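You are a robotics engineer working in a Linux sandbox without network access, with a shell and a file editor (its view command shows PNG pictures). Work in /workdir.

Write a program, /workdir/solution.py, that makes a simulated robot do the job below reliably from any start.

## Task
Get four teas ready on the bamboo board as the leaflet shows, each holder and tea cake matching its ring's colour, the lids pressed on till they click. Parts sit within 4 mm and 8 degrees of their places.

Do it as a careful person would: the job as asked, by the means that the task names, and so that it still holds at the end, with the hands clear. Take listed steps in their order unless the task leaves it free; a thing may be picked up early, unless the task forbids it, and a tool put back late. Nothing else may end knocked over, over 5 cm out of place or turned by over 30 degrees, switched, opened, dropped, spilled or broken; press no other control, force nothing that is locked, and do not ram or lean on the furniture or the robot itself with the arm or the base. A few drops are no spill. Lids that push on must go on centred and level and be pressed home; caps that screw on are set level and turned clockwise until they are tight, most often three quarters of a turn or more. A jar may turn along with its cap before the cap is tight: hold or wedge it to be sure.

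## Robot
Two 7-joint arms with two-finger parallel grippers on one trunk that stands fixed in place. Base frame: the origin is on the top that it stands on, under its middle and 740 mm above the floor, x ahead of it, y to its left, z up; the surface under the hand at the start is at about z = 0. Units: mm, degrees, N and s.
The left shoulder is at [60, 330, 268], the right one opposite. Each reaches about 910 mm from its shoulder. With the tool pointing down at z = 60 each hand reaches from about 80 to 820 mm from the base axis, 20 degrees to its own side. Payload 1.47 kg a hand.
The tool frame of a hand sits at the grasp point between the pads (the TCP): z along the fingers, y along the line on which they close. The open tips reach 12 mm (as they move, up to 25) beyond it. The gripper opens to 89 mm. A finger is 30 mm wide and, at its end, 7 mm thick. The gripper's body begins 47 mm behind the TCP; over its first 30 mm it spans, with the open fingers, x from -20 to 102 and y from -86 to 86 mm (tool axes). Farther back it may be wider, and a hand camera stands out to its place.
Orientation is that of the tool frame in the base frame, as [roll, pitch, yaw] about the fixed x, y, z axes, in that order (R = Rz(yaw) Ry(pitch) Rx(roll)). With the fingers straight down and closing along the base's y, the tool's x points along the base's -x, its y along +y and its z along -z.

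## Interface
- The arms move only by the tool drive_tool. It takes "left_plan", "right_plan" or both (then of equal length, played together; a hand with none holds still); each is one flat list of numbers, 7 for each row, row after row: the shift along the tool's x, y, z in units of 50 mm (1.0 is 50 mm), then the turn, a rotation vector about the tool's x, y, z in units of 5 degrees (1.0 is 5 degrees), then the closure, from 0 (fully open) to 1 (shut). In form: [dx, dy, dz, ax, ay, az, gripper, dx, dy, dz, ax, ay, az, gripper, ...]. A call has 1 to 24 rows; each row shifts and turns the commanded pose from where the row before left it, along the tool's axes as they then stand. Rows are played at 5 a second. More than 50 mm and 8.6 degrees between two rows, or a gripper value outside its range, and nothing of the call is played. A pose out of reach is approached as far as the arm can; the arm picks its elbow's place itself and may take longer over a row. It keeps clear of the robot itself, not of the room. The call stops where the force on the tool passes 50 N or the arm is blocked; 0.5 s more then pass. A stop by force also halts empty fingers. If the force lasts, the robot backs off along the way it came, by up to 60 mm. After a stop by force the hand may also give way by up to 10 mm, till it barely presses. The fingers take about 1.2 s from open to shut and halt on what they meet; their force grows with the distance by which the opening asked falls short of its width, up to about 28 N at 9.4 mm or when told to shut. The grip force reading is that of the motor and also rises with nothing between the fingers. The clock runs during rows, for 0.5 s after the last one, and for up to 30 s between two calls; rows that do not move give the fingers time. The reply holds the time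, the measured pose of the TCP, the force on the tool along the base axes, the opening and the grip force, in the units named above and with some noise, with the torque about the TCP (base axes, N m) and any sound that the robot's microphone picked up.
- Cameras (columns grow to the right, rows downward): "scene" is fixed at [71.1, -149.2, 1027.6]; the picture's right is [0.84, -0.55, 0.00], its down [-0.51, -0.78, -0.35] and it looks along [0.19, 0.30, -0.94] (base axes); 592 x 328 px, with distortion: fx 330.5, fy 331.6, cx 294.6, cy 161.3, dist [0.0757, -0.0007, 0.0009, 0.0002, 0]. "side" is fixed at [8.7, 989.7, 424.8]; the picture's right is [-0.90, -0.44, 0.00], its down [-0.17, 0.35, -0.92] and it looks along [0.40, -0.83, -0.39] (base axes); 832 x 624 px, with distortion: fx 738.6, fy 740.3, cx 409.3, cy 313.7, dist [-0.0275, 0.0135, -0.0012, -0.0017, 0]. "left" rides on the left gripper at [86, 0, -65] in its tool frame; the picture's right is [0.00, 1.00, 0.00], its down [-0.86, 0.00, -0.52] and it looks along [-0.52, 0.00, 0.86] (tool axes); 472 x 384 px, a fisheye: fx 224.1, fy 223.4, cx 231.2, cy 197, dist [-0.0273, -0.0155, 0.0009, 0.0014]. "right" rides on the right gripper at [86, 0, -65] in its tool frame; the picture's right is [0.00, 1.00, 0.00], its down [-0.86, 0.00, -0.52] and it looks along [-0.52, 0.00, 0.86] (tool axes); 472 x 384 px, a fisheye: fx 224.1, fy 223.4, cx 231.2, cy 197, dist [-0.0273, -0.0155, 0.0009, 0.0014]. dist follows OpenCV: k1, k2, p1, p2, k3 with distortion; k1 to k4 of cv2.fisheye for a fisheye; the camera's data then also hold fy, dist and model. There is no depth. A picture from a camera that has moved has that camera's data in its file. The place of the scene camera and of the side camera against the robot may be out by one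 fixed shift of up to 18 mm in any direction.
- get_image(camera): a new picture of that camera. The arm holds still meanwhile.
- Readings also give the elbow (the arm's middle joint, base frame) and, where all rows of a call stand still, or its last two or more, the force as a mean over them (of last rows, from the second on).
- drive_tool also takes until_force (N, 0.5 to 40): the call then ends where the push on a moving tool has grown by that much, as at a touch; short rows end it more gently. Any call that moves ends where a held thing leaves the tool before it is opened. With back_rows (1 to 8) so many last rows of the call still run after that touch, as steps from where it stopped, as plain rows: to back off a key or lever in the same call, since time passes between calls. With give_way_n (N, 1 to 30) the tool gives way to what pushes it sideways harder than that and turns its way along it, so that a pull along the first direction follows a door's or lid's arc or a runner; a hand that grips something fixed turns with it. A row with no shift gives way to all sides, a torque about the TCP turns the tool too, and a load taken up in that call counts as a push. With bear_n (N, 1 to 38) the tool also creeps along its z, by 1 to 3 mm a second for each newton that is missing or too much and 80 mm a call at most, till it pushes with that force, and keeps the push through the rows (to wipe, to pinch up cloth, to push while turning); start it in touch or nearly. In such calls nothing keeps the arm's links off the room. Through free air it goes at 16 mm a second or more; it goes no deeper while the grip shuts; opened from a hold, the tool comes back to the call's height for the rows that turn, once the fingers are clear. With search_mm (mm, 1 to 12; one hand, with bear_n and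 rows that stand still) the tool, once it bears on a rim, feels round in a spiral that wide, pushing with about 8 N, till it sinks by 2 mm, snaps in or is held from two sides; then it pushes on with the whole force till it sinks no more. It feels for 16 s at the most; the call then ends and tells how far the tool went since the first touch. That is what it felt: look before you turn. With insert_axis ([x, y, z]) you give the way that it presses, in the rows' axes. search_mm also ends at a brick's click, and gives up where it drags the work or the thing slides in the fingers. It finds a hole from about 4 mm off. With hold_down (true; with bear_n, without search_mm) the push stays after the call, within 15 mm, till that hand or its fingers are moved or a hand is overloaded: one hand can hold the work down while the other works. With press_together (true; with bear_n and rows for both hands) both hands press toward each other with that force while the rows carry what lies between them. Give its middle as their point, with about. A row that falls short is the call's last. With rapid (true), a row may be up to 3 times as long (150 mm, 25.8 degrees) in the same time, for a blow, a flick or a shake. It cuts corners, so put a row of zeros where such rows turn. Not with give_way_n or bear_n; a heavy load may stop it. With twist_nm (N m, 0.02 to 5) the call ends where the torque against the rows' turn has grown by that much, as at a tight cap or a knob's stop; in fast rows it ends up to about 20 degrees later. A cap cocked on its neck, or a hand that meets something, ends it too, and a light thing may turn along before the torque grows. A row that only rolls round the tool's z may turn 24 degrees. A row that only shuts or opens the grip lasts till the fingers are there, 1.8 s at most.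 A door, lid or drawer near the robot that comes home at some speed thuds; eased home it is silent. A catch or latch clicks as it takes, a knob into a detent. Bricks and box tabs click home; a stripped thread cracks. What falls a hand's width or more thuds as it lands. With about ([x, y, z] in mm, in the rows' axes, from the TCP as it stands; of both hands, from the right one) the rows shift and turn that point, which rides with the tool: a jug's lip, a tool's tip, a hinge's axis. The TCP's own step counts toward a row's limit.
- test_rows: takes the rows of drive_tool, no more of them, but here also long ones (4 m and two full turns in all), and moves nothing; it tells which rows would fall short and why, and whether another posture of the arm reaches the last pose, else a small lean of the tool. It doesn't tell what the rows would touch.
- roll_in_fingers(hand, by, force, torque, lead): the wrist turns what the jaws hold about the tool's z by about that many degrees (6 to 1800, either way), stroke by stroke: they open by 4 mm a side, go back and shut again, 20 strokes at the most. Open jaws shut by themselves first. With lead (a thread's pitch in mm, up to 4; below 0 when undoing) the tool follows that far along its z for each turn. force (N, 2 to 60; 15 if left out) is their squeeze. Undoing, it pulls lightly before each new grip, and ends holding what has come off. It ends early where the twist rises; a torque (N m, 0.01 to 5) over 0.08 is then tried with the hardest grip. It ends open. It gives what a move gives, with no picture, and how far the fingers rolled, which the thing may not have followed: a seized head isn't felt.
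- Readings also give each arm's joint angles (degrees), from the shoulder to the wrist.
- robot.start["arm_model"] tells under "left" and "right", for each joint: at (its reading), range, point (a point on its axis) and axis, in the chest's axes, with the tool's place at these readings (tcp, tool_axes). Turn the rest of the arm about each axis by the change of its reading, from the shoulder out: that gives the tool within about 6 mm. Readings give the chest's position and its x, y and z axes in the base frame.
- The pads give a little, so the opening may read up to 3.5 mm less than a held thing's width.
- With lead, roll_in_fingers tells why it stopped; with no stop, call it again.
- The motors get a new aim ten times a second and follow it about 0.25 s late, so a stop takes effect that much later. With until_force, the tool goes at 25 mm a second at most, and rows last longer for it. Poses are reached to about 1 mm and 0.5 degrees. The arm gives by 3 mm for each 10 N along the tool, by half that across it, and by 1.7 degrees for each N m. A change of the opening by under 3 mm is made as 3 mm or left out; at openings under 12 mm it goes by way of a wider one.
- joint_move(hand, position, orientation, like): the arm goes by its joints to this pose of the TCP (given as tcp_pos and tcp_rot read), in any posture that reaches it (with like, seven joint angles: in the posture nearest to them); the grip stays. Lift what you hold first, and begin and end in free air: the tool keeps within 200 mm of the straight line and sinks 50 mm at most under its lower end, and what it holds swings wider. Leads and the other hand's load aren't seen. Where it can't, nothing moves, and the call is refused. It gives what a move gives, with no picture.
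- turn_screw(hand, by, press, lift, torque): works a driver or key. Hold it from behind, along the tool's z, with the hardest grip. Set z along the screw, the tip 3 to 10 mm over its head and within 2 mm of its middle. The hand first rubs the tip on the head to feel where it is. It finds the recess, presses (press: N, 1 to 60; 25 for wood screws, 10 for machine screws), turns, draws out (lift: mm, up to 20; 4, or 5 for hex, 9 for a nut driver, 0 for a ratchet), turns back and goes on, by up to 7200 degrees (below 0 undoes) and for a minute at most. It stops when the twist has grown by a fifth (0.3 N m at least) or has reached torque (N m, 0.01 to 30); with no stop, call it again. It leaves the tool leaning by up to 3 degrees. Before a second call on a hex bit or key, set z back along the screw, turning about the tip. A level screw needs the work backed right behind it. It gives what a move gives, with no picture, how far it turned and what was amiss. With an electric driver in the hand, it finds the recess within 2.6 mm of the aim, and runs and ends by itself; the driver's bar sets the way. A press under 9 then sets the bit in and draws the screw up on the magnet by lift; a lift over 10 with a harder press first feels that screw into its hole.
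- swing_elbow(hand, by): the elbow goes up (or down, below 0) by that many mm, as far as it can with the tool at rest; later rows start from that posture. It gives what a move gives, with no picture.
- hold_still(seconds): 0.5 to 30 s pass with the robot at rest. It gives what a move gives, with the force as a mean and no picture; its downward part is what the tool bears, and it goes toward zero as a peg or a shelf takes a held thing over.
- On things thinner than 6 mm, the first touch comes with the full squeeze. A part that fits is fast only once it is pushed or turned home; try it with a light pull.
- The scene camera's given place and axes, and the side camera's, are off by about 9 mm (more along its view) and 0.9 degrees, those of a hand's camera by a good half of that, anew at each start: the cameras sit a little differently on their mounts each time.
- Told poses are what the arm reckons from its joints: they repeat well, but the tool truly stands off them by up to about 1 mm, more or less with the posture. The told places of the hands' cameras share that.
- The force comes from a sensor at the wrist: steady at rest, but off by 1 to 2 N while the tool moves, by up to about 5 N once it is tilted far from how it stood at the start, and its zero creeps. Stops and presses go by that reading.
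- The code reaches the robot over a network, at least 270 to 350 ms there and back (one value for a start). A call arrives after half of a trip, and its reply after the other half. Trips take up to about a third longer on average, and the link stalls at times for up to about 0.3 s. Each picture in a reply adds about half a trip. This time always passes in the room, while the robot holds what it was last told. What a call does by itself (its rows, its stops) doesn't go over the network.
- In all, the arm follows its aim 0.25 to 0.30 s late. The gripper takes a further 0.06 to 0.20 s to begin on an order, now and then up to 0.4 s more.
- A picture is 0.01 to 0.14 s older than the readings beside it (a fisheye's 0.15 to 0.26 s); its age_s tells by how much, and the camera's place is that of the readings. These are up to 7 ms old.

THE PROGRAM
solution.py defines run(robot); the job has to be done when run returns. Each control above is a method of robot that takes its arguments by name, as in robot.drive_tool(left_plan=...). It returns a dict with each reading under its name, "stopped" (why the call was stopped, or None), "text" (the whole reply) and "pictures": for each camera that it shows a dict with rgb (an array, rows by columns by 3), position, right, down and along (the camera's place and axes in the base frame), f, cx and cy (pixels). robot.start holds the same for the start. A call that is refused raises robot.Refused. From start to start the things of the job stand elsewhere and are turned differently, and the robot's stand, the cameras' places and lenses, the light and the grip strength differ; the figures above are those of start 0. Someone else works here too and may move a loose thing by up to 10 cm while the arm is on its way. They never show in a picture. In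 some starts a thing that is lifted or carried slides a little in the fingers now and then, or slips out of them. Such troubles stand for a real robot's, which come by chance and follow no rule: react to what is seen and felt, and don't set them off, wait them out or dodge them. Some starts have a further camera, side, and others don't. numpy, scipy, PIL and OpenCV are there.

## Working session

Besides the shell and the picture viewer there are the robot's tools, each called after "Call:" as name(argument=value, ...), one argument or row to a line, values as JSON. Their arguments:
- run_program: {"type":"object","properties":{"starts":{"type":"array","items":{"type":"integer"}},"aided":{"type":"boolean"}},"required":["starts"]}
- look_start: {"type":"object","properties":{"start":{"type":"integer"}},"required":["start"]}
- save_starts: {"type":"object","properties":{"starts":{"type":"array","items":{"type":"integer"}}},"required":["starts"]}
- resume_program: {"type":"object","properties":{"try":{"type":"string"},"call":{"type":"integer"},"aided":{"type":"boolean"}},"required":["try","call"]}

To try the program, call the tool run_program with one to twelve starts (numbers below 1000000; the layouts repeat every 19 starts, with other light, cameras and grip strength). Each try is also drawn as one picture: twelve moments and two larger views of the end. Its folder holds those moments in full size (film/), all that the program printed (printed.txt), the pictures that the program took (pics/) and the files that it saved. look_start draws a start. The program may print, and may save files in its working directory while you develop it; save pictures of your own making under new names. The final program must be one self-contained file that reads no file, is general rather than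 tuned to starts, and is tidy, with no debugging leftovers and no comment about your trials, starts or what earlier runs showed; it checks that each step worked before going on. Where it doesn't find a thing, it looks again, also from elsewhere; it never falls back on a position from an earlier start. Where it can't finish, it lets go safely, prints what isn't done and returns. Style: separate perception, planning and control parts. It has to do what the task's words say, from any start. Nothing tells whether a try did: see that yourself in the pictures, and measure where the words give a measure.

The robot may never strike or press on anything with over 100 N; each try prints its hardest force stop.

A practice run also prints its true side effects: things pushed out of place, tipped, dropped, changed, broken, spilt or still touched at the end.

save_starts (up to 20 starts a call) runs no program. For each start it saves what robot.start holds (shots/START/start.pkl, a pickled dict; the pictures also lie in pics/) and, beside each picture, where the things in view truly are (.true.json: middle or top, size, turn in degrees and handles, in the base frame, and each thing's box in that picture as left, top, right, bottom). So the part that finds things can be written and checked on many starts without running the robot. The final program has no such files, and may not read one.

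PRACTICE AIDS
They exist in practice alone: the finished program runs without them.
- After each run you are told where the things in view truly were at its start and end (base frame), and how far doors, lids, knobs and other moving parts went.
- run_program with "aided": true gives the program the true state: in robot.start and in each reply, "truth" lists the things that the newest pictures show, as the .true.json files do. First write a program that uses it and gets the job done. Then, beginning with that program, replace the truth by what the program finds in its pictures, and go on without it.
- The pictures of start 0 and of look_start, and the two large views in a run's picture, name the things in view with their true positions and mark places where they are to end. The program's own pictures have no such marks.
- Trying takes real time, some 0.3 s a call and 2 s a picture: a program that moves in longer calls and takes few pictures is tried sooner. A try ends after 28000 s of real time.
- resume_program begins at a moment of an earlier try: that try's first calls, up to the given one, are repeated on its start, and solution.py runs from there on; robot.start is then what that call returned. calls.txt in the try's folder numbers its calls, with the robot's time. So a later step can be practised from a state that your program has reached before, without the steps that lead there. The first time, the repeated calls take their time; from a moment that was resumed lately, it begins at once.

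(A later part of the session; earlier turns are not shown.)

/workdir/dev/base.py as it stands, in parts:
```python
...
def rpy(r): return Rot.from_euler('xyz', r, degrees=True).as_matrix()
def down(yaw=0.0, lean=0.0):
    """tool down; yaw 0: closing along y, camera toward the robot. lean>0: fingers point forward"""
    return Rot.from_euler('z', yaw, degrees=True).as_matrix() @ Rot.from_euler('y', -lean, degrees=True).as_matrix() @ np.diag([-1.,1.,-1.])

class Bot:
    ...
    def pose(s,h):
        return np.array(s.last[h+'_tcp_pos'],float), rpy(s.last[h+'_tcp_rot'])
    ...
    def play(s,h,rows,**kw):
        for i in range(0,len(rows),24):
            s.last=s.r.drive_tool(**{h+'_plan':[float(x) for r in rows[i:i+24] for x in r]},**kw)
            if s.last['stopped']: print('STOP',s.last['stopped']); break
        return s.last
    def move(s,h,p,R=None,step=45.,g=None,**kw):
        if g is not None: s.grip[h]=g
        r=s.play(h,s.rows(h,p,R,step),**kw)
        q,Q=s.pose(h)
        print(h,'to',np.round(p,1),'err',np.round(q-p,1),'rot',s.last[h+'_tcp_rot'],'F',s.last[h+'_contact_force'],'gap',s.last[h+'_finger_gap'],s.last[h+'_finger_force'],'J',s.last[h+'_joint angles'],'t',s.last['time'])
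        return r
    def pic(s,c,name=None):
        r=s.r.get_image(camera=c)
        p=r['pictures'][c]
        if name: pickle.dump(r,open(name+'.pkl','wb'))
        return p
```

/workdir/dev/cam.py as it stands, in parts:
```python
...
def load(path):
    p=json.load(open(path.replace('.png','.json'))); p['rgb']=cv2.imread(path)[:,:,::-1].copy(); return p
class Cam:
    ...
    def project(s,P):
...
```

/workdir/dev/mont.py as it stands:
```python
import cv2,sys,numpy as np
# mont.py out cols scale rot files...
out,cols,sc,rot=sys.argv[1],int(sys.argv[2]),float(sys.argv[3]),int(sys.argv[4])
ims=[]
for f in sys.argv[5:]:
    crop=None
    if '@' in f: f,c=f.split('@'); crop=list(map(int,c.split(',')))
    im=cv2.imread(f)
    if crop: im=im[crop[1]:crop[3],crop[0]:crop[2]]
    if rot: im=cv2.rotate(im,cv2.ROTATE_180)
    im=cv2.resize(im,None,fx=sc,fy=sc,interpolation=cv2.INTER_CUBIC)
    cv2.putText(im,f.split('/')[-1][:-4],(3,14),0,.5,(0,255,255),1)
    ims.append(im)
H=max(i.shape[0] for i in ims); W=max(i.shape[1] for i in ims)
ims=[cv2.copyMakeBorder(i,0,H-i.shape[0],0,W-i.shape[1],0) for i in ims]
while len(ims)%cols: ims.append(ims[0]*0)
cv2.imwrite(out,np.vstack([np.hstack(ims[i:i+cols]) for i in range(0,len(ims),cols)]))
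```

View /workdir/pics/v.png

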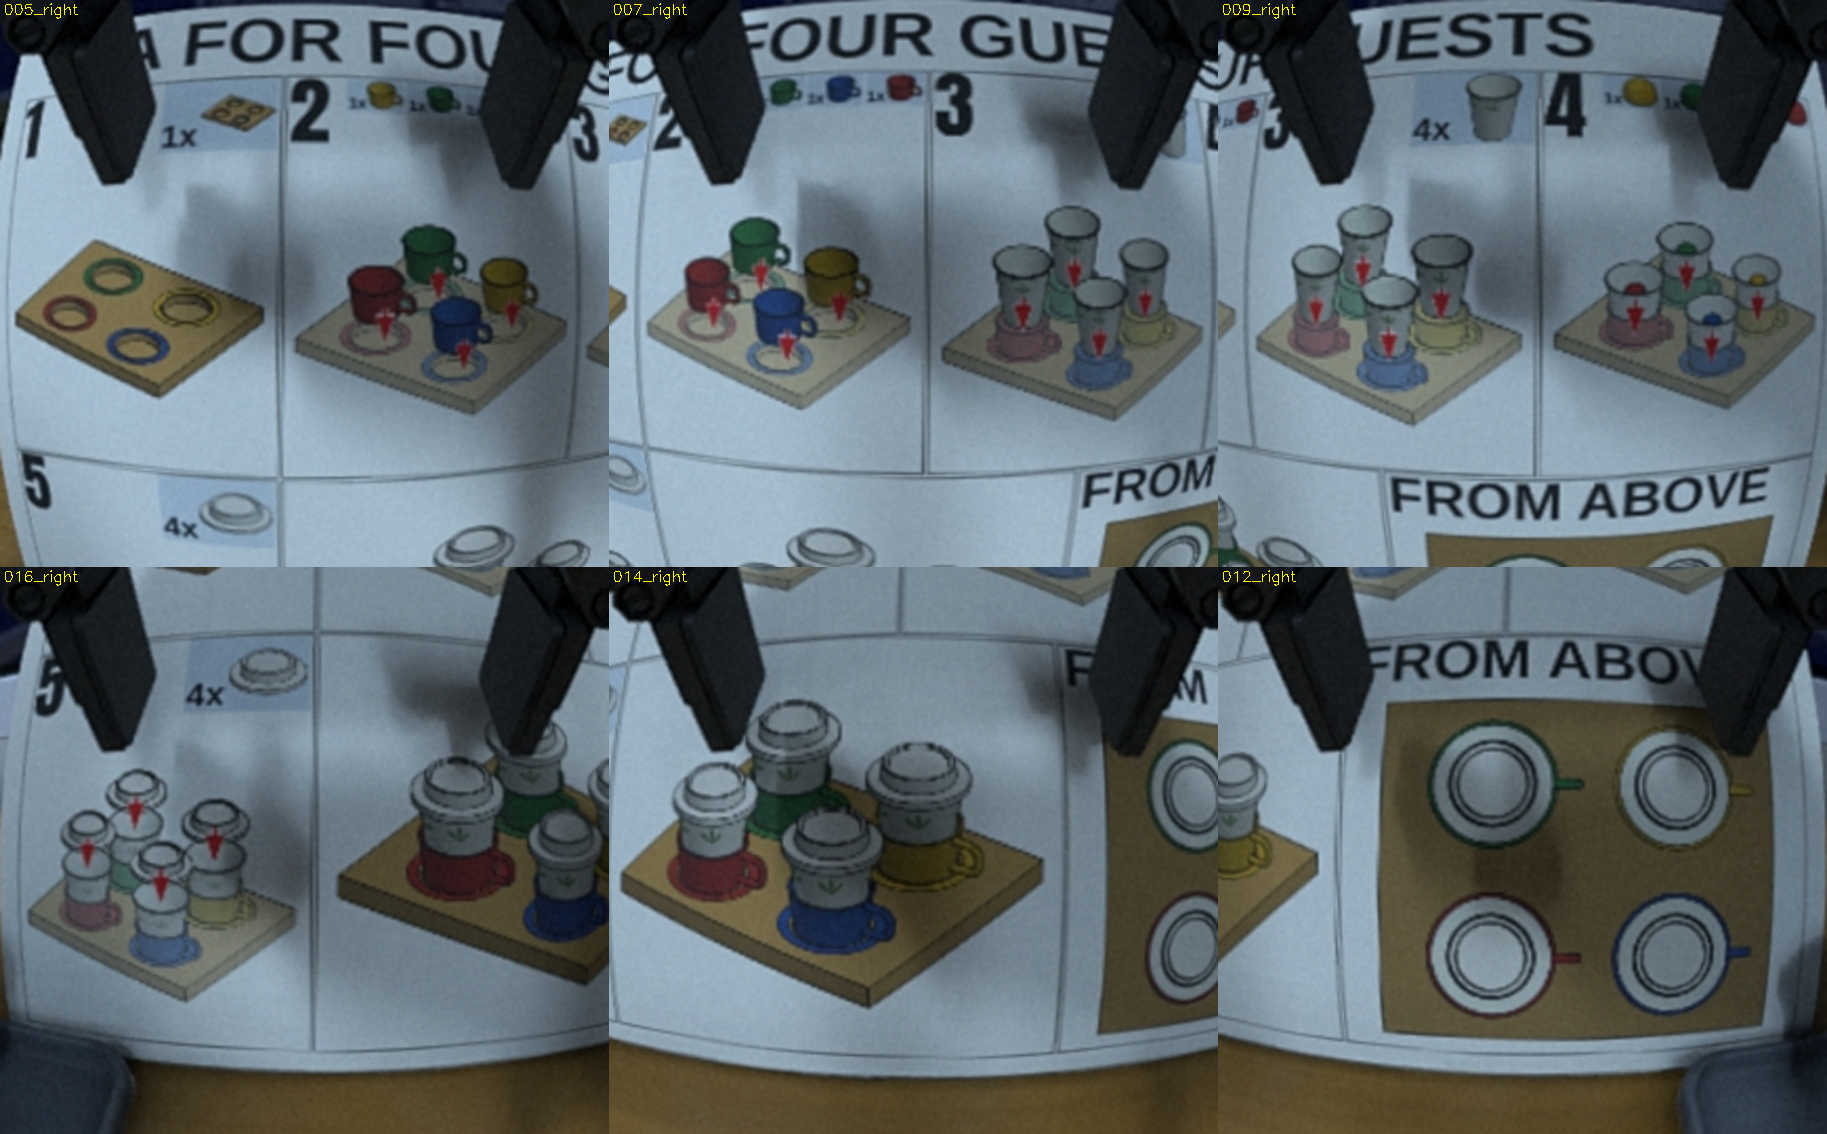

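View /workdir/pics/v2.png

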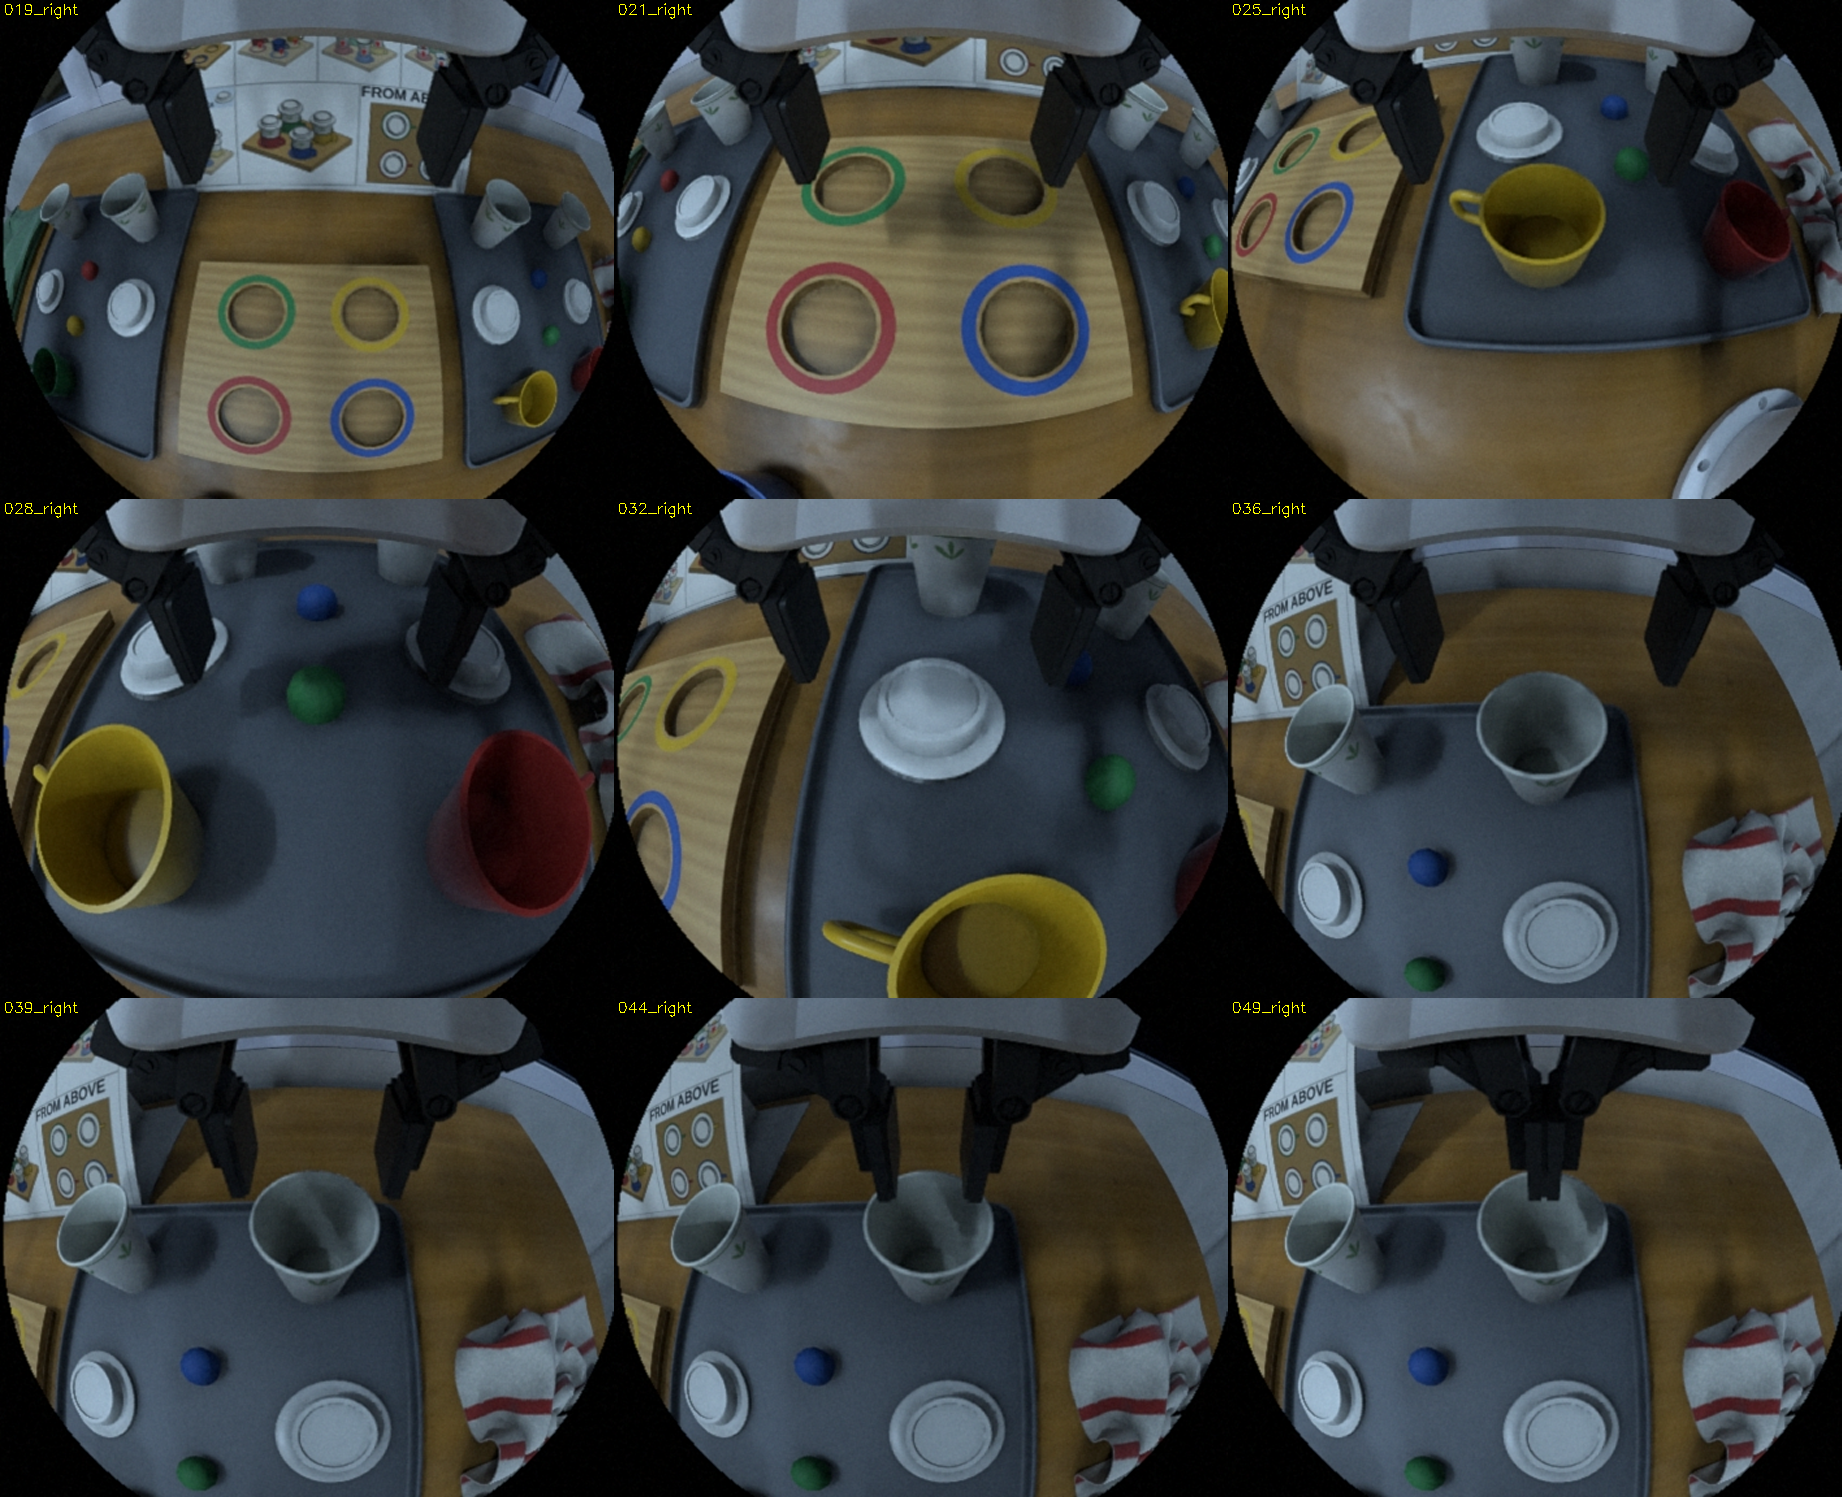

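```bash
cd /workdir; cat >> dev/cam.py <<'E'
def ortho(c,x0,y0,z,half,res=4,gain=1.0):
    """top view centred on x0,y0; up = +x, left = +y"""
    n=int(2*half*res); a=(np.arange(n)-(n-1)/2)/res
    X,Y=np.meshgrid(x0-a,y0-a,indexing='ij')
    uv=c.project(np.stack([X,Y,np.full_like(X,z)],-1)).astype(np.float32)
    im=cv2.remap(c.rgb,uv[...,0],uv[...,1],cv2.INTER_CUBIC)
    return np.clip(im*gain,0,255).astype(np.uint8)
def grid(im,res,step=10):
    n=im.shape[0]; im=im.copy(); m=n//2
    for k in range(-int(n/2/res/step),int(n/2/res/step)+1):
        p=int(m+k*step*res)
        for q in range(-int(n/2/res/step),int(n/2/res/step)+1):
            cv2.circle(im,(p,int(m+q*step*res)),1,(255,255,255) if k and q else (255,0,255),-1)
    return im
E
python3 - <<'E'
import sys; sys.path.insert(0,'/workdir/dev')
from cam import *
P='/workdir/runs/003_start2/pics/'
a=grid(ortho(Cam(load(P+'021_right.png')),295,40,18,140,3.2,1.5),3.2)
b=[grid(ortho(Cam(load(P+f)),x,y,z,56,4,1.7),4) for f,x,y,z in [('025_right.png',228,-192,46),('036_right.png',452,-335,78),('032_right.png',340,-172,22),('028_right.png',300,-260,14)]]
im=np.hstack([a,np.vstack([np.hstack(b[:2]),np.hstack(b[2:])])])
cv2.imwrite('/workdir/pics/v.png',im[:,:,::-1])
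E
P=runs/003_start2/pics; python3 dev/mont.py pics/v2.png 2 2.6 0 shots/18/pics/000_side.png@150,300,480,600 shots/14/pics/000_side.png@200,330,530,620
```

```text
(no output)
```

View /workdir/pics/v.png

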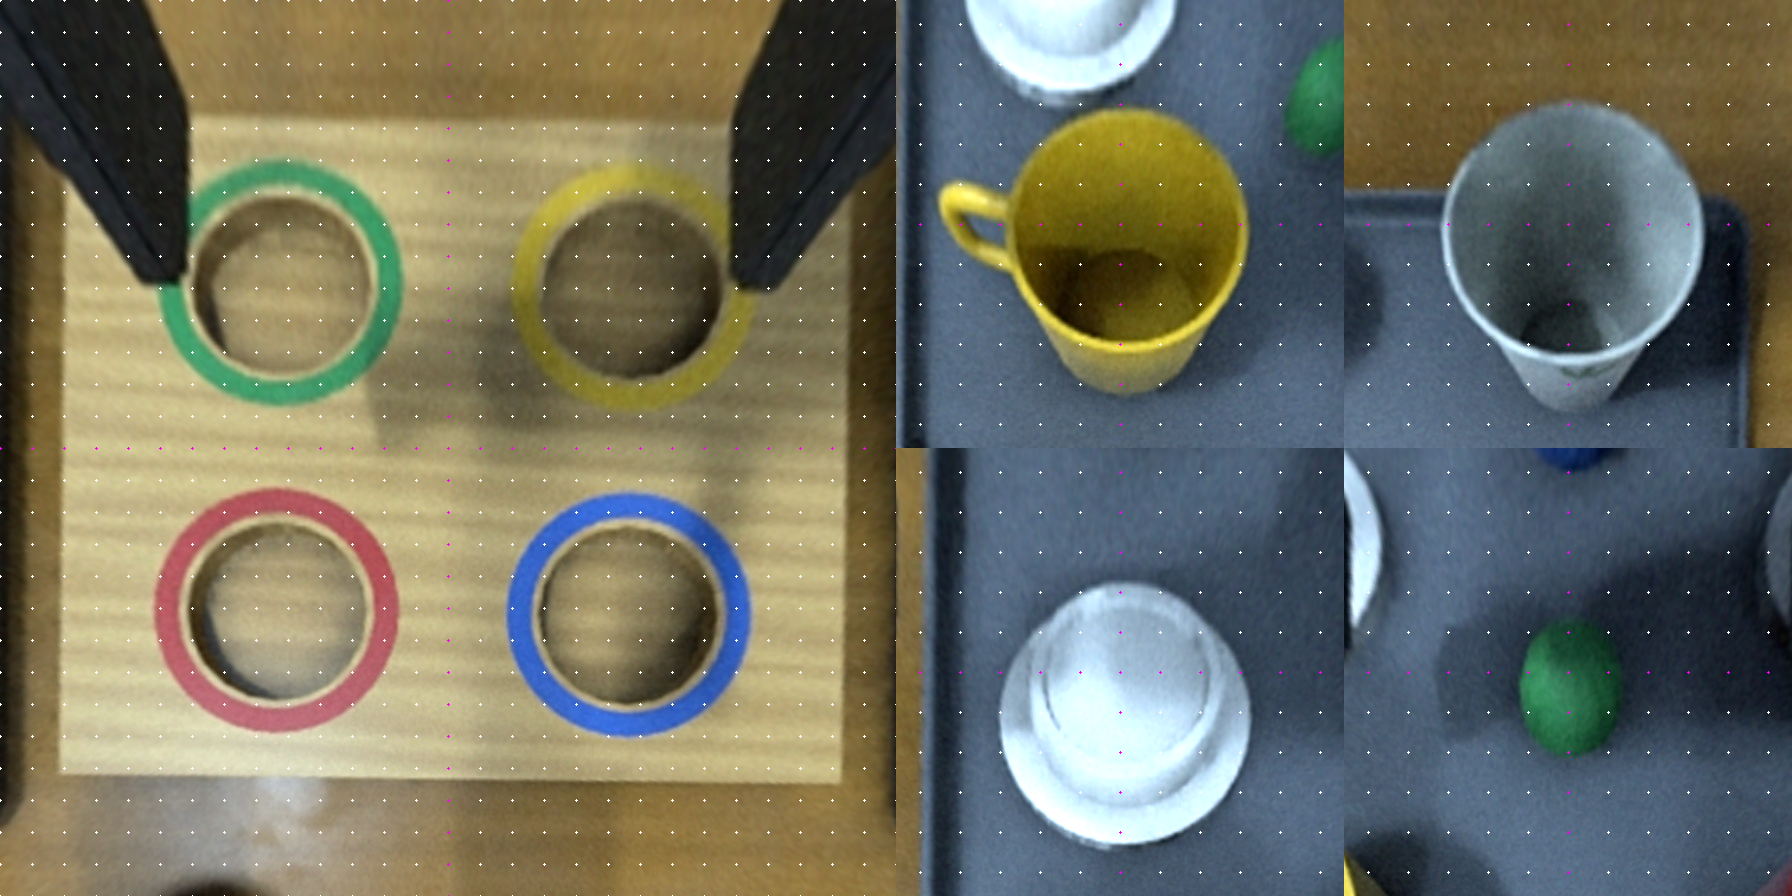

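View /workdir/pics/v2.png

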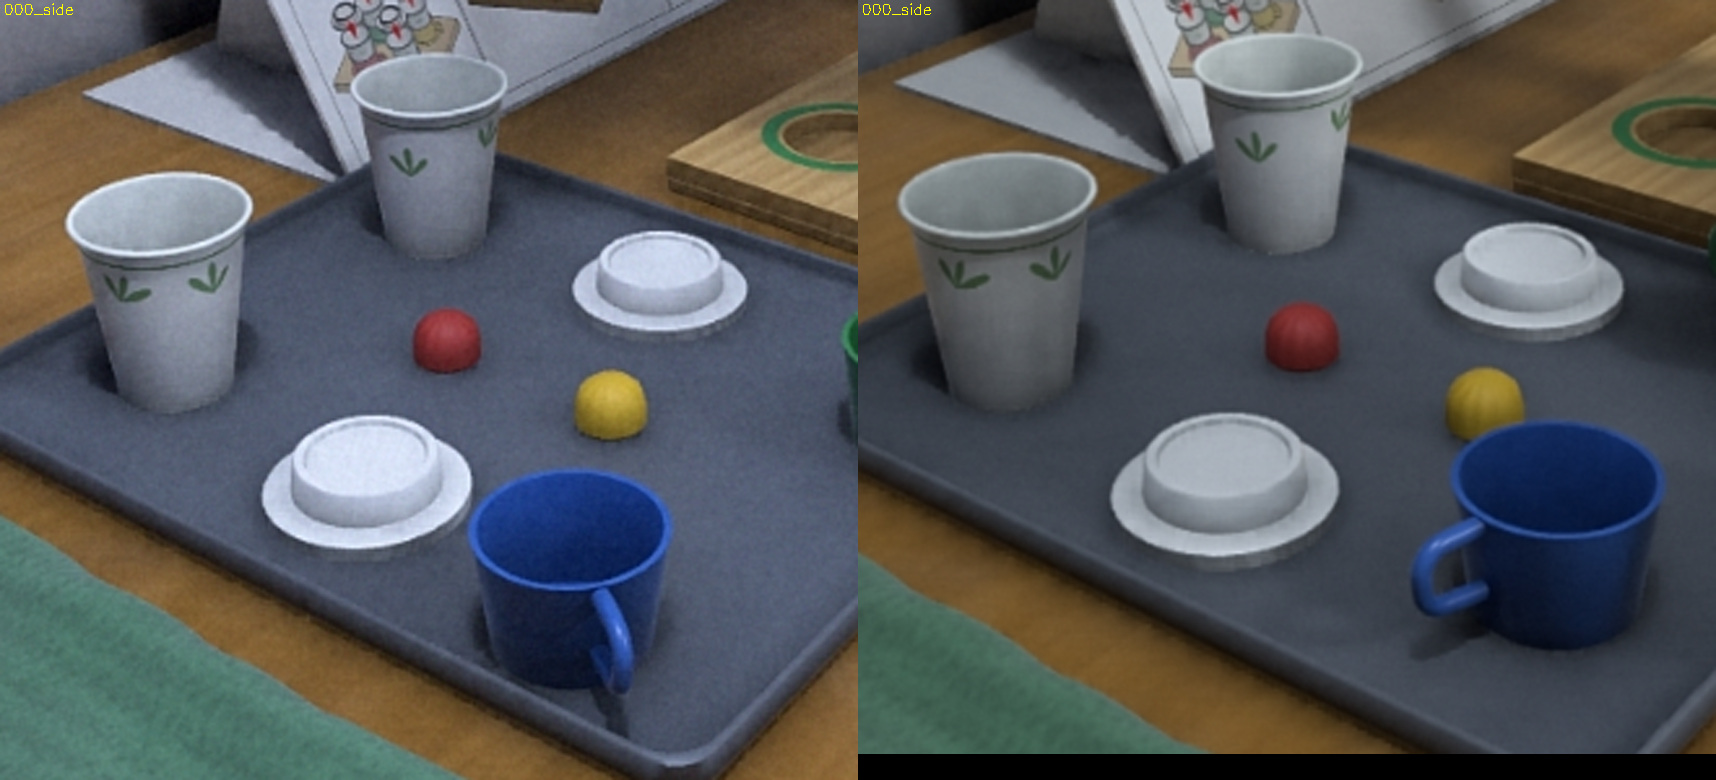

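```bash
cd /workdir; cat > dev/e1.py <<'E'
def longrows(p0,R0,way,g=0):
    out=[]
    for p,R in way:
        p=np.array(p,float)
        out+=list(R0.T@(p-p0)/50)+list(np.degrees(Rot.from_matrix(R0.T@R).as_rotvec())/5)+[g]
        p0,R0=p,R
    return [float(x) for x in out]
def run(robot):
    b=Bot(robot)
    b.move('left',[350,400,330],down(0))
    b.move('right',[350,40,220],down(0))
    for i in range(2):
        b.play('right',[[0]*7]*2); print('zero',b.last['right_tcp_pos'],b.last['right_tcp_rot'])
    for i in range(4):
        b.play('right',[[0.01,0,0,0,0,0,0]]); print('x-0.5',b.last['right_tcp_pos'],b.last['right_tcp_rot'])
    for i in range(4):
        b.play('right',[[-0.01,0,0,0,0,0,0]]); print('x+0.5',b.last['right_tcp_pos'],b.last['right_tcp_rot'])
    for i in range(3): b.move('right',[300,0,150],down(0))
    for way in ([([231,-340,200],down(0)),([231,-340,45],down(0))],[([231,-340,200],down(-90)),([231,-340,45],down(-90))],[([36,177,200],down(-90)),([36,177,45],down(-90))],[([173,367,200],down(-90)),([173,367,45],down(-90))]):
        r=robot.test_rows(right_plan=longrows(*b.pose('right'),way)); print({k:v for k,v in r.items() if k not in('truth',)})
    b.move('right',[350,-200,250],down(0))
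    b.move('left',[230,560,330],down(0))
    b.move('left',[200,590,370],down(90+25))
    for g in (0.7,0.62):
        b.grip['left']=g
        b.play('left',[[0]*6+[g]]*4)
        b.pic('side','s%d'%(g*100))
E
cat dev/base.py dev/e1.py > solution.py
```

```text
(no output)
```

Call:
run_program(
  starts=[2],
  aided=true,
)

```text
start 2: the program ran to its end; ended at 35 s after 26 calls; force stops 0; side effects: none; picture: runs/004_start2/film.png
truly, at the start (base frame, mm): bamboo cup board middle [295.0, 40.0, 9.0], turned -90.0 degrees; blue cup holder middle [107.0, 144.0, 21.0], turned 136.0 degrees; white guest cup middle [452.0, 415.0, 41.0], turned -130.0 degrees; blue tea cake middle [380.0, -260.0, 14.0], turned 0.0 degrees; green cup holder middle [224.0, 365.0, 25.0], turned 97.0 degrees; white guest cup middle [452.0, 265.0, 41.0], turned -50.0 degrees; green tea cake middle [300.0, -260.0, 14.0], turned 0.0 degrees; yellow cup holder middle [231.0, -180.0, 25.0], turned 75.0 degrees; white guest cup middle [452.0, -185.0, 41.0], turned -130.0 degrees; yellow tea cake middle [300.0, 340.0, 14.0], turned 0.0 degrees; red cup holder middle [231.0, -340.0, 25.0], turned -75.0 degrees; white guest cup middle [452.0, -335.0, 41.0], turned -50.0 degrees; red tea cake middle [380.0, 340.0, 14.0], turned 0.0 degrees; white cup lid middle [340.0, 428.0, 13.0], turned 0.0 degrees; white cup lid middle [340.0, 252.0, 13.0], turned 0.0 degrees; white cup lid middle [340.0, -172.0, 13.0], turned 0.0 degrees
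truly, at the end (base frame, mm): bamboo cup board middle [295.0, 40.0, 9.0], turned -90.0 degrees; blue cup holder middle [107.0, 144.0, 21.0], turned 136.0 degrees; white guest cup middle [452.0, 415.0, 41.0], turned -130.0 degrees; blue tea cake middle [380.0, -260.0, 14.0], turned 0.0 degrees; green cup holder middle [224.0, 365.0, 25.0], turned 97.0 degrees; white guest cup middle [452.0, 265.0, 41.0], turned -50.0 degrees; green tea cake middle [300.0, -260.0, 14.0], turned 0.0 degrees; yellow cup holder middle [231.0, -180.0, 25.0], turned 75.0 degrees; white guest cup middle [452.0, -185.0, 41.0], turned -130.0 degrees; yellow tea cake middle [300.0, 340.0, 14.0], turned 0.0 degrees; red cup holder middle [231.0, -340.0, 25.0], turned -75.0 degrees; white guest cup middle [452.0, -335.0, 41.0], turned -50.0 degrees; red tea cake middle [380.0, 340.0, 14.0], turned 0.0 degrees; white cup lid middle [340.0, 428.0, 13.0], turned 0.0 degrees; white cup lid middle [340.0, 252.0, 13.0], turned 0.0 degrees; white cup lid middle [340.0, -172.0, 13.0], turned 0.0 degrees
t to [300   0 150] err [-0.5 -0.7  0.4] rot [179.9, 0.1, 180.0] F [0.0, -0.1, -0.2] gap 88.7 0.1 J [69.0, -6.1, -14.8, 137.2, -2.2, 48.6, -124.3] t 17.4
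right to [300   0 150] err [ 0.5 -0.5  0. ] rot [-180.0, 0.0, 179.9] F [-0.1, -0.2, 0.2] gap 88.7 0.0 J [68.9, -5.8, -14.9, 136.9, -2.0, 48.7, -124.5] t 18.4
right to [300   0 150] err [-0.2  0.6  0.1] rot [-180.0, 0.0, 179.9] F [0.2, 0.5, 0.2] gap 88.7 0.0 J [69.0, -5.7, -14.8, 136.8, -2.0, 48.7, -124.4] t 19.5
{'stopped': None, 'text': "right hand would fall short: row 1, 2 (row 1: the arm would meet the robot's body; short by 22.0 mm and 0.0 degrees; no clear posture reaches the last pose from here; it does with the tool turned by [-11.0, 11.0, 0.0] degrees about the base axes)", 'right hand would fall short': "row 1, 2 (row 1: the arm would meet the robot's body; short by 22.0 mm and 0.0 degrees; no clear posture reaches the last pose from here; it does with the tool turned by [-11.0, 11.0, 0.0] degrees about the base axes)", 'pictures': {}}
{'stopped': None, 'text': 'every row is in reach', 'every row is in reach': '', 'pictures': {}}
{'stopped': None, 'text': 'right hand would fall short: row 1, 2 (row 1: the arm would meet the other arm; short by 68.0 mm and 19.0 degrees; no clear posture reaches the last pose from here; it does with the tool turned by [15.0, 0.0, 0.0] degrees about the base axes)', 'right hand would fall short': 'row 1, 2 (row 1: the arm would meet the other arm; short by 68.0 mm and 19.0 degrees; no clear posture reaches the last pose from here; it does with the tool turned by [15.0, 0.0, 0.0] degrees about the base axes)', 'pictures': {}}
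{'stopped': None, 'text': 'right hand would fall short: row 1, 2 (row 1: the arm would meet the other arm; short by 71.0 mm and 16.0 degrees; no clear posture reaches the last pose from here)', 'right hand would fall short': 'row 1, 2 (row 1: the arm would meet the other arm; short by 71.0 mm and 16.0 degrees; no clear posture reaches the last pose from here)', 'pictures': {}}
right to [ 350 -200  250] err [1.  0.4 0.1] rot [179.9, -0.2, -179.7] F [0.0, 0.8, 0.1] gap 88.7 0.1 J [56.5, -34.8, -26.9, 141.1, -15.6, 71.5, -141.3] t 23.0
left to [230 560 330] err [-0.6  0.5  0.2] rot [-179.9, 0.1, 180.0] F [0.0, -1.0, -0.3] gap 88.7 0.0 J [54.0, -87.7, -36.6, 125.2, -50.2, 129.1, -164.8] t 25.0
left to [200 590 370] err [-0.3  0.3  0.4] rot [179.8, 0.3, -65.1] F [0.0, -0.6, -0.3] gap 88.7 0.1 J [24.4, -64.1, -40.0, 120.1, -38.8, 112.4, -77.7] t 29.7
```

```bash
cd /workdir; head -14 runs/004_start2/printed.txt | cut -c1-200; P=runs/004_start2/pics; ls $P | grep side; python3 dev/mont.py pics/v.png 2 1 0 $(ls $P/*side.png | tail -2)
```

```text
left to [350 400 330] err [ 0.4 -0.8  0.2] rot [-180.0, 0.0, 180.0] F [0.5, -0.9, -0.2] gap 88.7 0.1 J [46.8, -50.3, -37.6, 129.6, -28.1, 93.6, -161.3] t 2.8
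right to [350  40 220] err [-0.8  0.7  0.3] rot [-179.8, 0.0, 179.9] F [-0.6, 0.1, 0.3] gap 88.7 0.0 J [69.0, 0.7, -17.0, 117.5, 0.1, 62.0, -127.9] t 4.7
zero [350.0, 40.7, 220.1] [-180.0, 0.0, 179.9]
zero [350.0, 40.7, 220.1] [-180.0, 0.0, 179.9]
x-0.5 [348.9, 40.0, 220.1] [-180.0, 0.1, 179.9]
x-0.5 [349.0, 40.0, 220.2] [-180.0, 0.0, 179.9]
x-0.5 [349.0, 40.0, 220.2] [-180.0, 0.0, 179.9]
x-0.5 [347.5, 40.3, 220.1] [-180.0, 0.1, 179.9]
x+0.5 [347.7, 40.3, 220.1] [-180.0, 0.0, 179.9]
x+0.5 [349.2, 40.1, 220.1] [-180.0, 0.0, 179.9]
x+0.5 [349.1, 40.1, 220.0] [-180.0, 0.0, 179.9]
x+0.5 [350.0, 40.7, 219.9] [-180.0, 0.0, 179.9]
right to [300   0 150] err [-0.5 -0.7  0.4] rot [179.9, 0.1, 180.0] F [0.0, -0.1, -0.2] gap 88.7 0.1 J [69.0, -6.1, -14.8, 137.2, -2.2, 48.6, -124.3] t 17.4
right to [300   0 150] err [ 0.5 -0.5  0. ] rot [-180.0, 0.0, 179.9] F [-0.1, -0.2, 0.2] gap 88.7 0.0 J [68.9, -5.8, -14.9, 136.9, -2.0, 48.7, -124.5] t 18.4
000_side.json
000_side.png
029_side.json
029_side.png
032_side.json
032_side.png
```

View /workdir/pics/v.png

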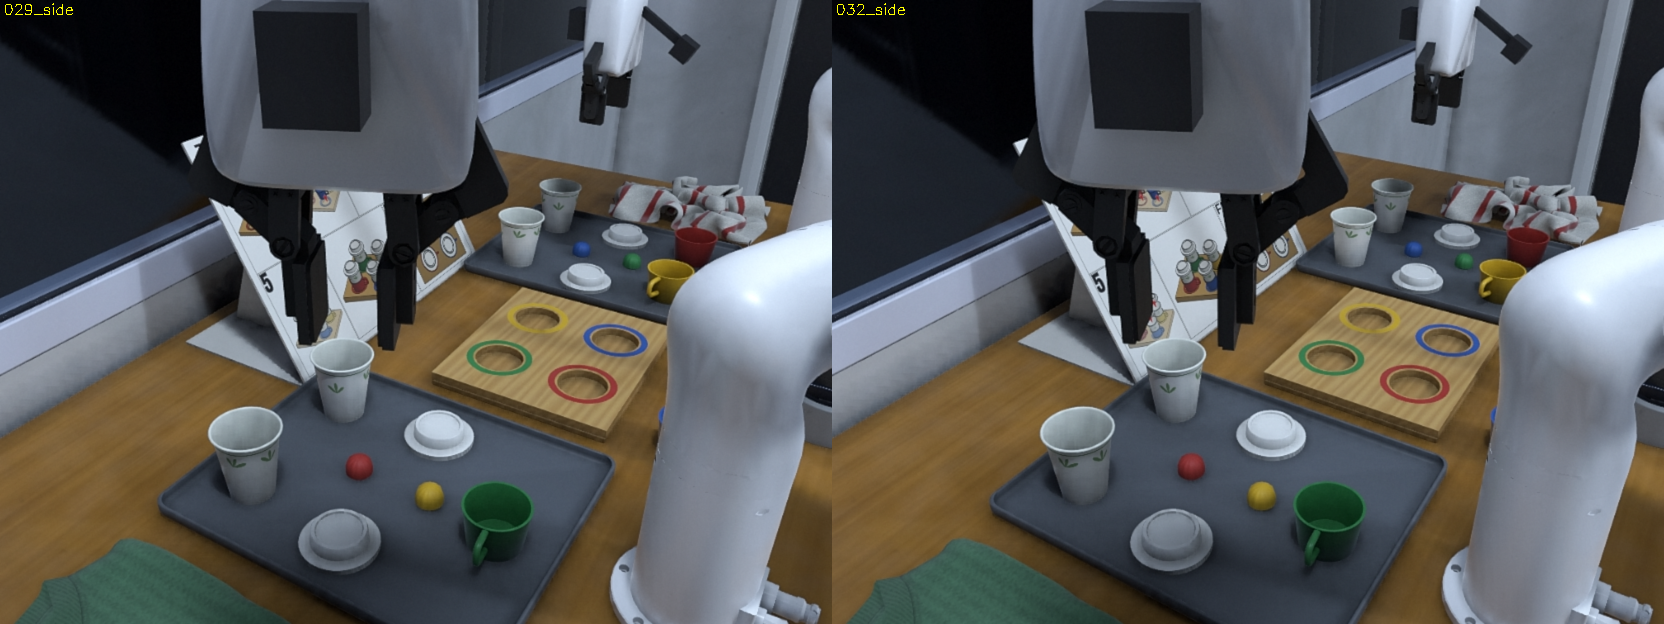

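```bash
cd /workdir; python3 - <<'E'
import sys,pickle; sys.path.insert(0,'/workdir/dev')
from cam import *
from base import rpy
def plane(c,o,ex,ey,half,res,gain):
    n=int(2*half*res); a=(np.arange(n)-(n-1)/2)/res
    V,U=np.meshgrid(a,a,indexing='ij')
    uv=c.project(o+U[...,None]*ex+V[...,None]*ey).astype(np.float32)
    return np.clip(255*(cv2.remap(c.rgb,uv[...,0],uv[...,1],cv2.INTER_CUBIC)/255.)**gain,0,255).astype(np.uint8)
c=Cam(load('runs/004_start2/pics/029_side.png'))
R=rpy([179.8,0.3,-65.1]); p=np.array([199.7,590.3,370.4])
a=grid(plane(c,p+R@[15,0,-15],R[:,1],R[:,2],70,6,.5),6)
c=Cam(load('runs/003_start2/pics/044_right.png'))
R=rpy([179.9,0,179.8]); p=np.array([451.7,-335.3,130.5])
b=grid(plane(c,p+R@[15,0,-15],R[:,1],R[:,2],70,6,.4),6)
cv2.imwrite('pics/v.png',np.hstack([a,b])[:,:,::-1])
E
```

```text
(no output)
```

View /workdir/pics/v.png

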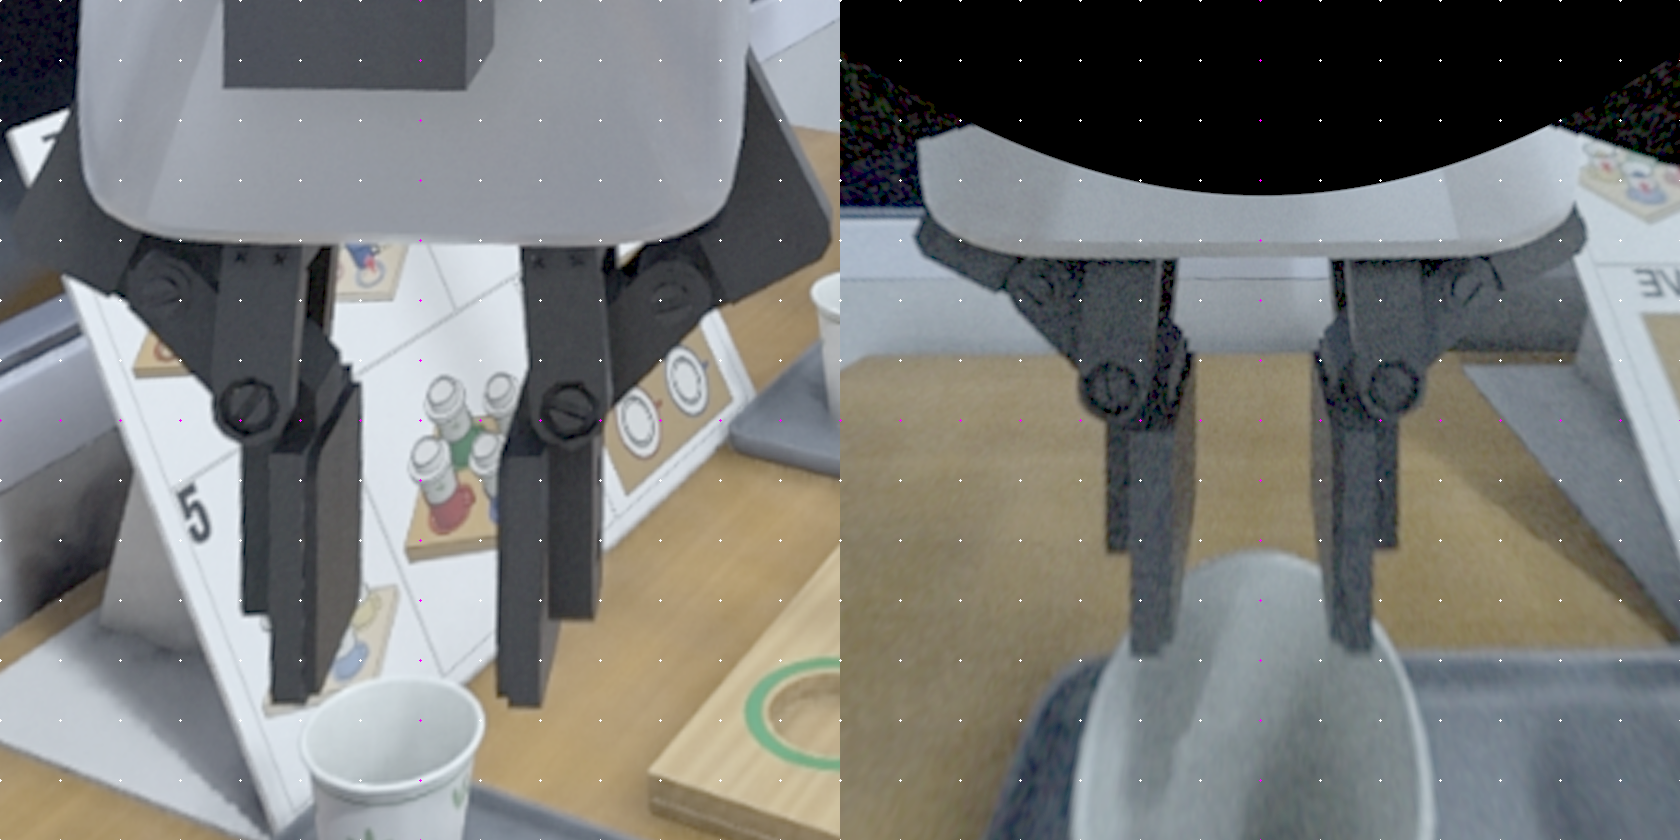

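```bash
cd /workdir; cat > dev/base.py <<'E'
import numpy as np, cv2, pickle
from scipy.spatial.transform import Rotation as Rot
SH={'left':np.array([60,330.]),'right':np.array([60,-330.])}
def rpy(r): return Rot.from_euler('xyz', r, degrees=True).as_matrix()
def wrap(a): return (a+180)%360-180
def tool(phi,lean=0.0):
    """camera side at azimuth phi; lean>0: fingers point away from the camera side (camera goes down); """
    return Rot.from_euler('z', phi-180, degrees=True).as_matrix() @ Rot.from_euler('y', -lean, degrees=True).as_matrix() @ np.diag([-1.,1.,-1.])
def az(h,p): return np.degrees(np.arctan2(p[1]-SH[h][1],p[0]-SH[h][0]))
class Bot:
    def __init__(s, robot):
        s.r=robot; s.last=robot.start; s.grip={'left':0.,'right':0.}; s.cmd={}; s.st={}
        for h in SH: s.sync(h)
    def pose(s,h):
        return np.array(s.last[h+'_tcp_pos'],float), rpy(s.last[h+'_tcp_rot'])
    def sync(s,h):
        p,R=s.pose(h); s.cmd[h]=(p,R)
        phi=np.degrees(np.arctan2(R[1,1],R[0,1]))+90
        j7=s.last[h+'_joint angles'][6]*(1 if h=='left' else -1)
        a=az(h,p); phi=a+j7+wrap(phi-a-j7)
        lean=np.degrees(np.arcsin(-R[2,0]))
        s.st[h]=(p,phi,lean)
    def plan(s,h,way,step=45.,turn=8.,st=None):
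        p0,f0,l0=st or s.st[h]; R0=s.cmd[h][1] if st is None else tool(f0,l0)
        out=[]; pc=p0
        for p1,f1,l1 in way:
            p1=np.array(p1,float); a=az(h,p1); f1=a+wrap(f1-a)
            n=max(1,int(np.ceil(max(np.linalg.norm(p1-p0)/step,np.hypot(f1-f0,l1-l0)/turn))))
            for i in range(1,n+1):
                t=i/n; p=p0+(p1-p0)*t; R=tool(f0+(f1-f0)*t,l0+(l1-l0)*t)
                out.append(list(R0.T@(p-pc)/50)+list(np.degrees(Rot.from_matrix(R0.T@R).as_rotvec())/5)+[s.grip[h]])
                pc,R0=p,R
            p0,f0,l0=p1,f1,l1
        return out,(p0,f0,l0)
    def test(s,h,way):
        rows,_=s.plan(h,way,step=300,turn=45)
        return s.r.test_rows(**{h+'_plan':[float(x) for r in rows for x in r]})['text']
    def play(s,h,rows,**kw):
        for i in range(0,len(rows),24):
            s.last=s.r.drive_tool(**{h+'_plan':[float(x) for r in rows[i:i+24] for x in r]},**kw)
            if s.last['stopped']: print('STOP',s.last['stopped']); s.sync(h); return False
        return True
    def show(s,h,tag=''):
        L=s.last
        extra={k:v for k,v in L.items() if not k.startswith(('left_','right_','chest','truth','pictures','text','time','stopped')) and 'allow a turn' not in k}
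        print(tag,h,L[h+'_tcp_pos'],L[h+'_tcp_rot'],'F',L[h+'_contact_force'],'M',L[h+'_moment'],'gap',L[h+'_finger_gap'],L[h+'_finger_force'],'J',[round(j) for j in L[h+'_joint angles']],'t',L['time'],extra or '')
    def move(s,h,p,phi=None,lean=None,step=45.,**kw):
        phi=s.st[h][1] if phi is None else phi; lean=s.st[h][2] if lean is None else lean
        rows,st=s.plan(h,[(p,phi,lean)],step)
        if s.play(h,rows,**kw): s.st[h]=st; s.cmd[h]=(st[0],tool(st[1],st[2]))
        s.show(h,'to %s'%np.round(p,1))
    def jaw(s,h,gap):
        s.grip[h]=float(np.clip(1-gap/89.,0,1)); s.play(h,[[0]*6+[s.grip[h]]]*2); s.show(h,'jaw %.1f'%gap)
    def pic(s,c,name=None):
        r=s.r.get_image(camera=c)
        p=r['pictures'][c]
        if name: pickle.dump(dict(pic=p,last={k:v for k,v in s.last.items() if k!='pictures'},truth=r.get('truth')),open(name+'.pkl','wb'))
        return p
E
cat > dev/e1.py <<'E'
def run(robot):
    b=Bot(robot)
    B=np.array([295,40.])
    def views(h,phis):
        for i,(phi,z) in enumerate(phis):
            u=np.array([np.cos(np.radians(phi)),np.sin(np.radians(phi))])
            b.move(h,[*(B-30*u),z],phi,0); b.pic(h,f'cal_{h}_{i}')
    b.move('left',[330,560,300],-90,0)
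    views('right',[(180,180),(90,130),(0,130),(-90,130),(-90,200)])
    b.move('right',[330,-500,300],90,0)
    views('left',[(-90,130),(-180,180),(0,130),(90,130)])
    b.move('left',[380,330,200],-90,0)
    for name,(x,y,hd) in dict(g0=(197,354,-149),b0=(133,522,36),b2=(116,136,136),g5=(42,188,-118),g7=(90,208,-7),b9=(179,357,120),g9=(177,251,-114),g11=(201,301,-137),g16=(205,240,148),b13=(179,415,8),g6=(210,240,107),nom=(228,342,75)).items():
        a=az('left',(x,y))
        for d in (0,45,-45,135,-135,160,-160):
            phi=a+d
            ok=abs(wrap(phi-hd))<=45 or abs(wrap(phi-hd))>=135
            res=[]
            for lean in (0,10,20,30,40):
                l=lean*np.sign(np.cos(np.radians(d)))
                t=b.test('left',[((60+300*np.cos(np.radians(a*.7)),330+300*np.sin(np.radians(a*.7)),170),phi,l),((x,y,110),phi,l),((x,y,50),phi,l)])
                if t.startswith('every'): res.append(f'{lean}:OK'); 
                else: res.append(f'{lean}:'+t.split('(')[1][:42].replace('the arm would meet','').replace('row ','r'))
                if t.startswith('every'): break
            print(name,int(np.hypot(x-60,y-330)),'d',d,'handle ok' if ok else '', res[-2:])
E
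cat dev/base.py dev/e1.py > solution.py
```

```text
(no output)
```

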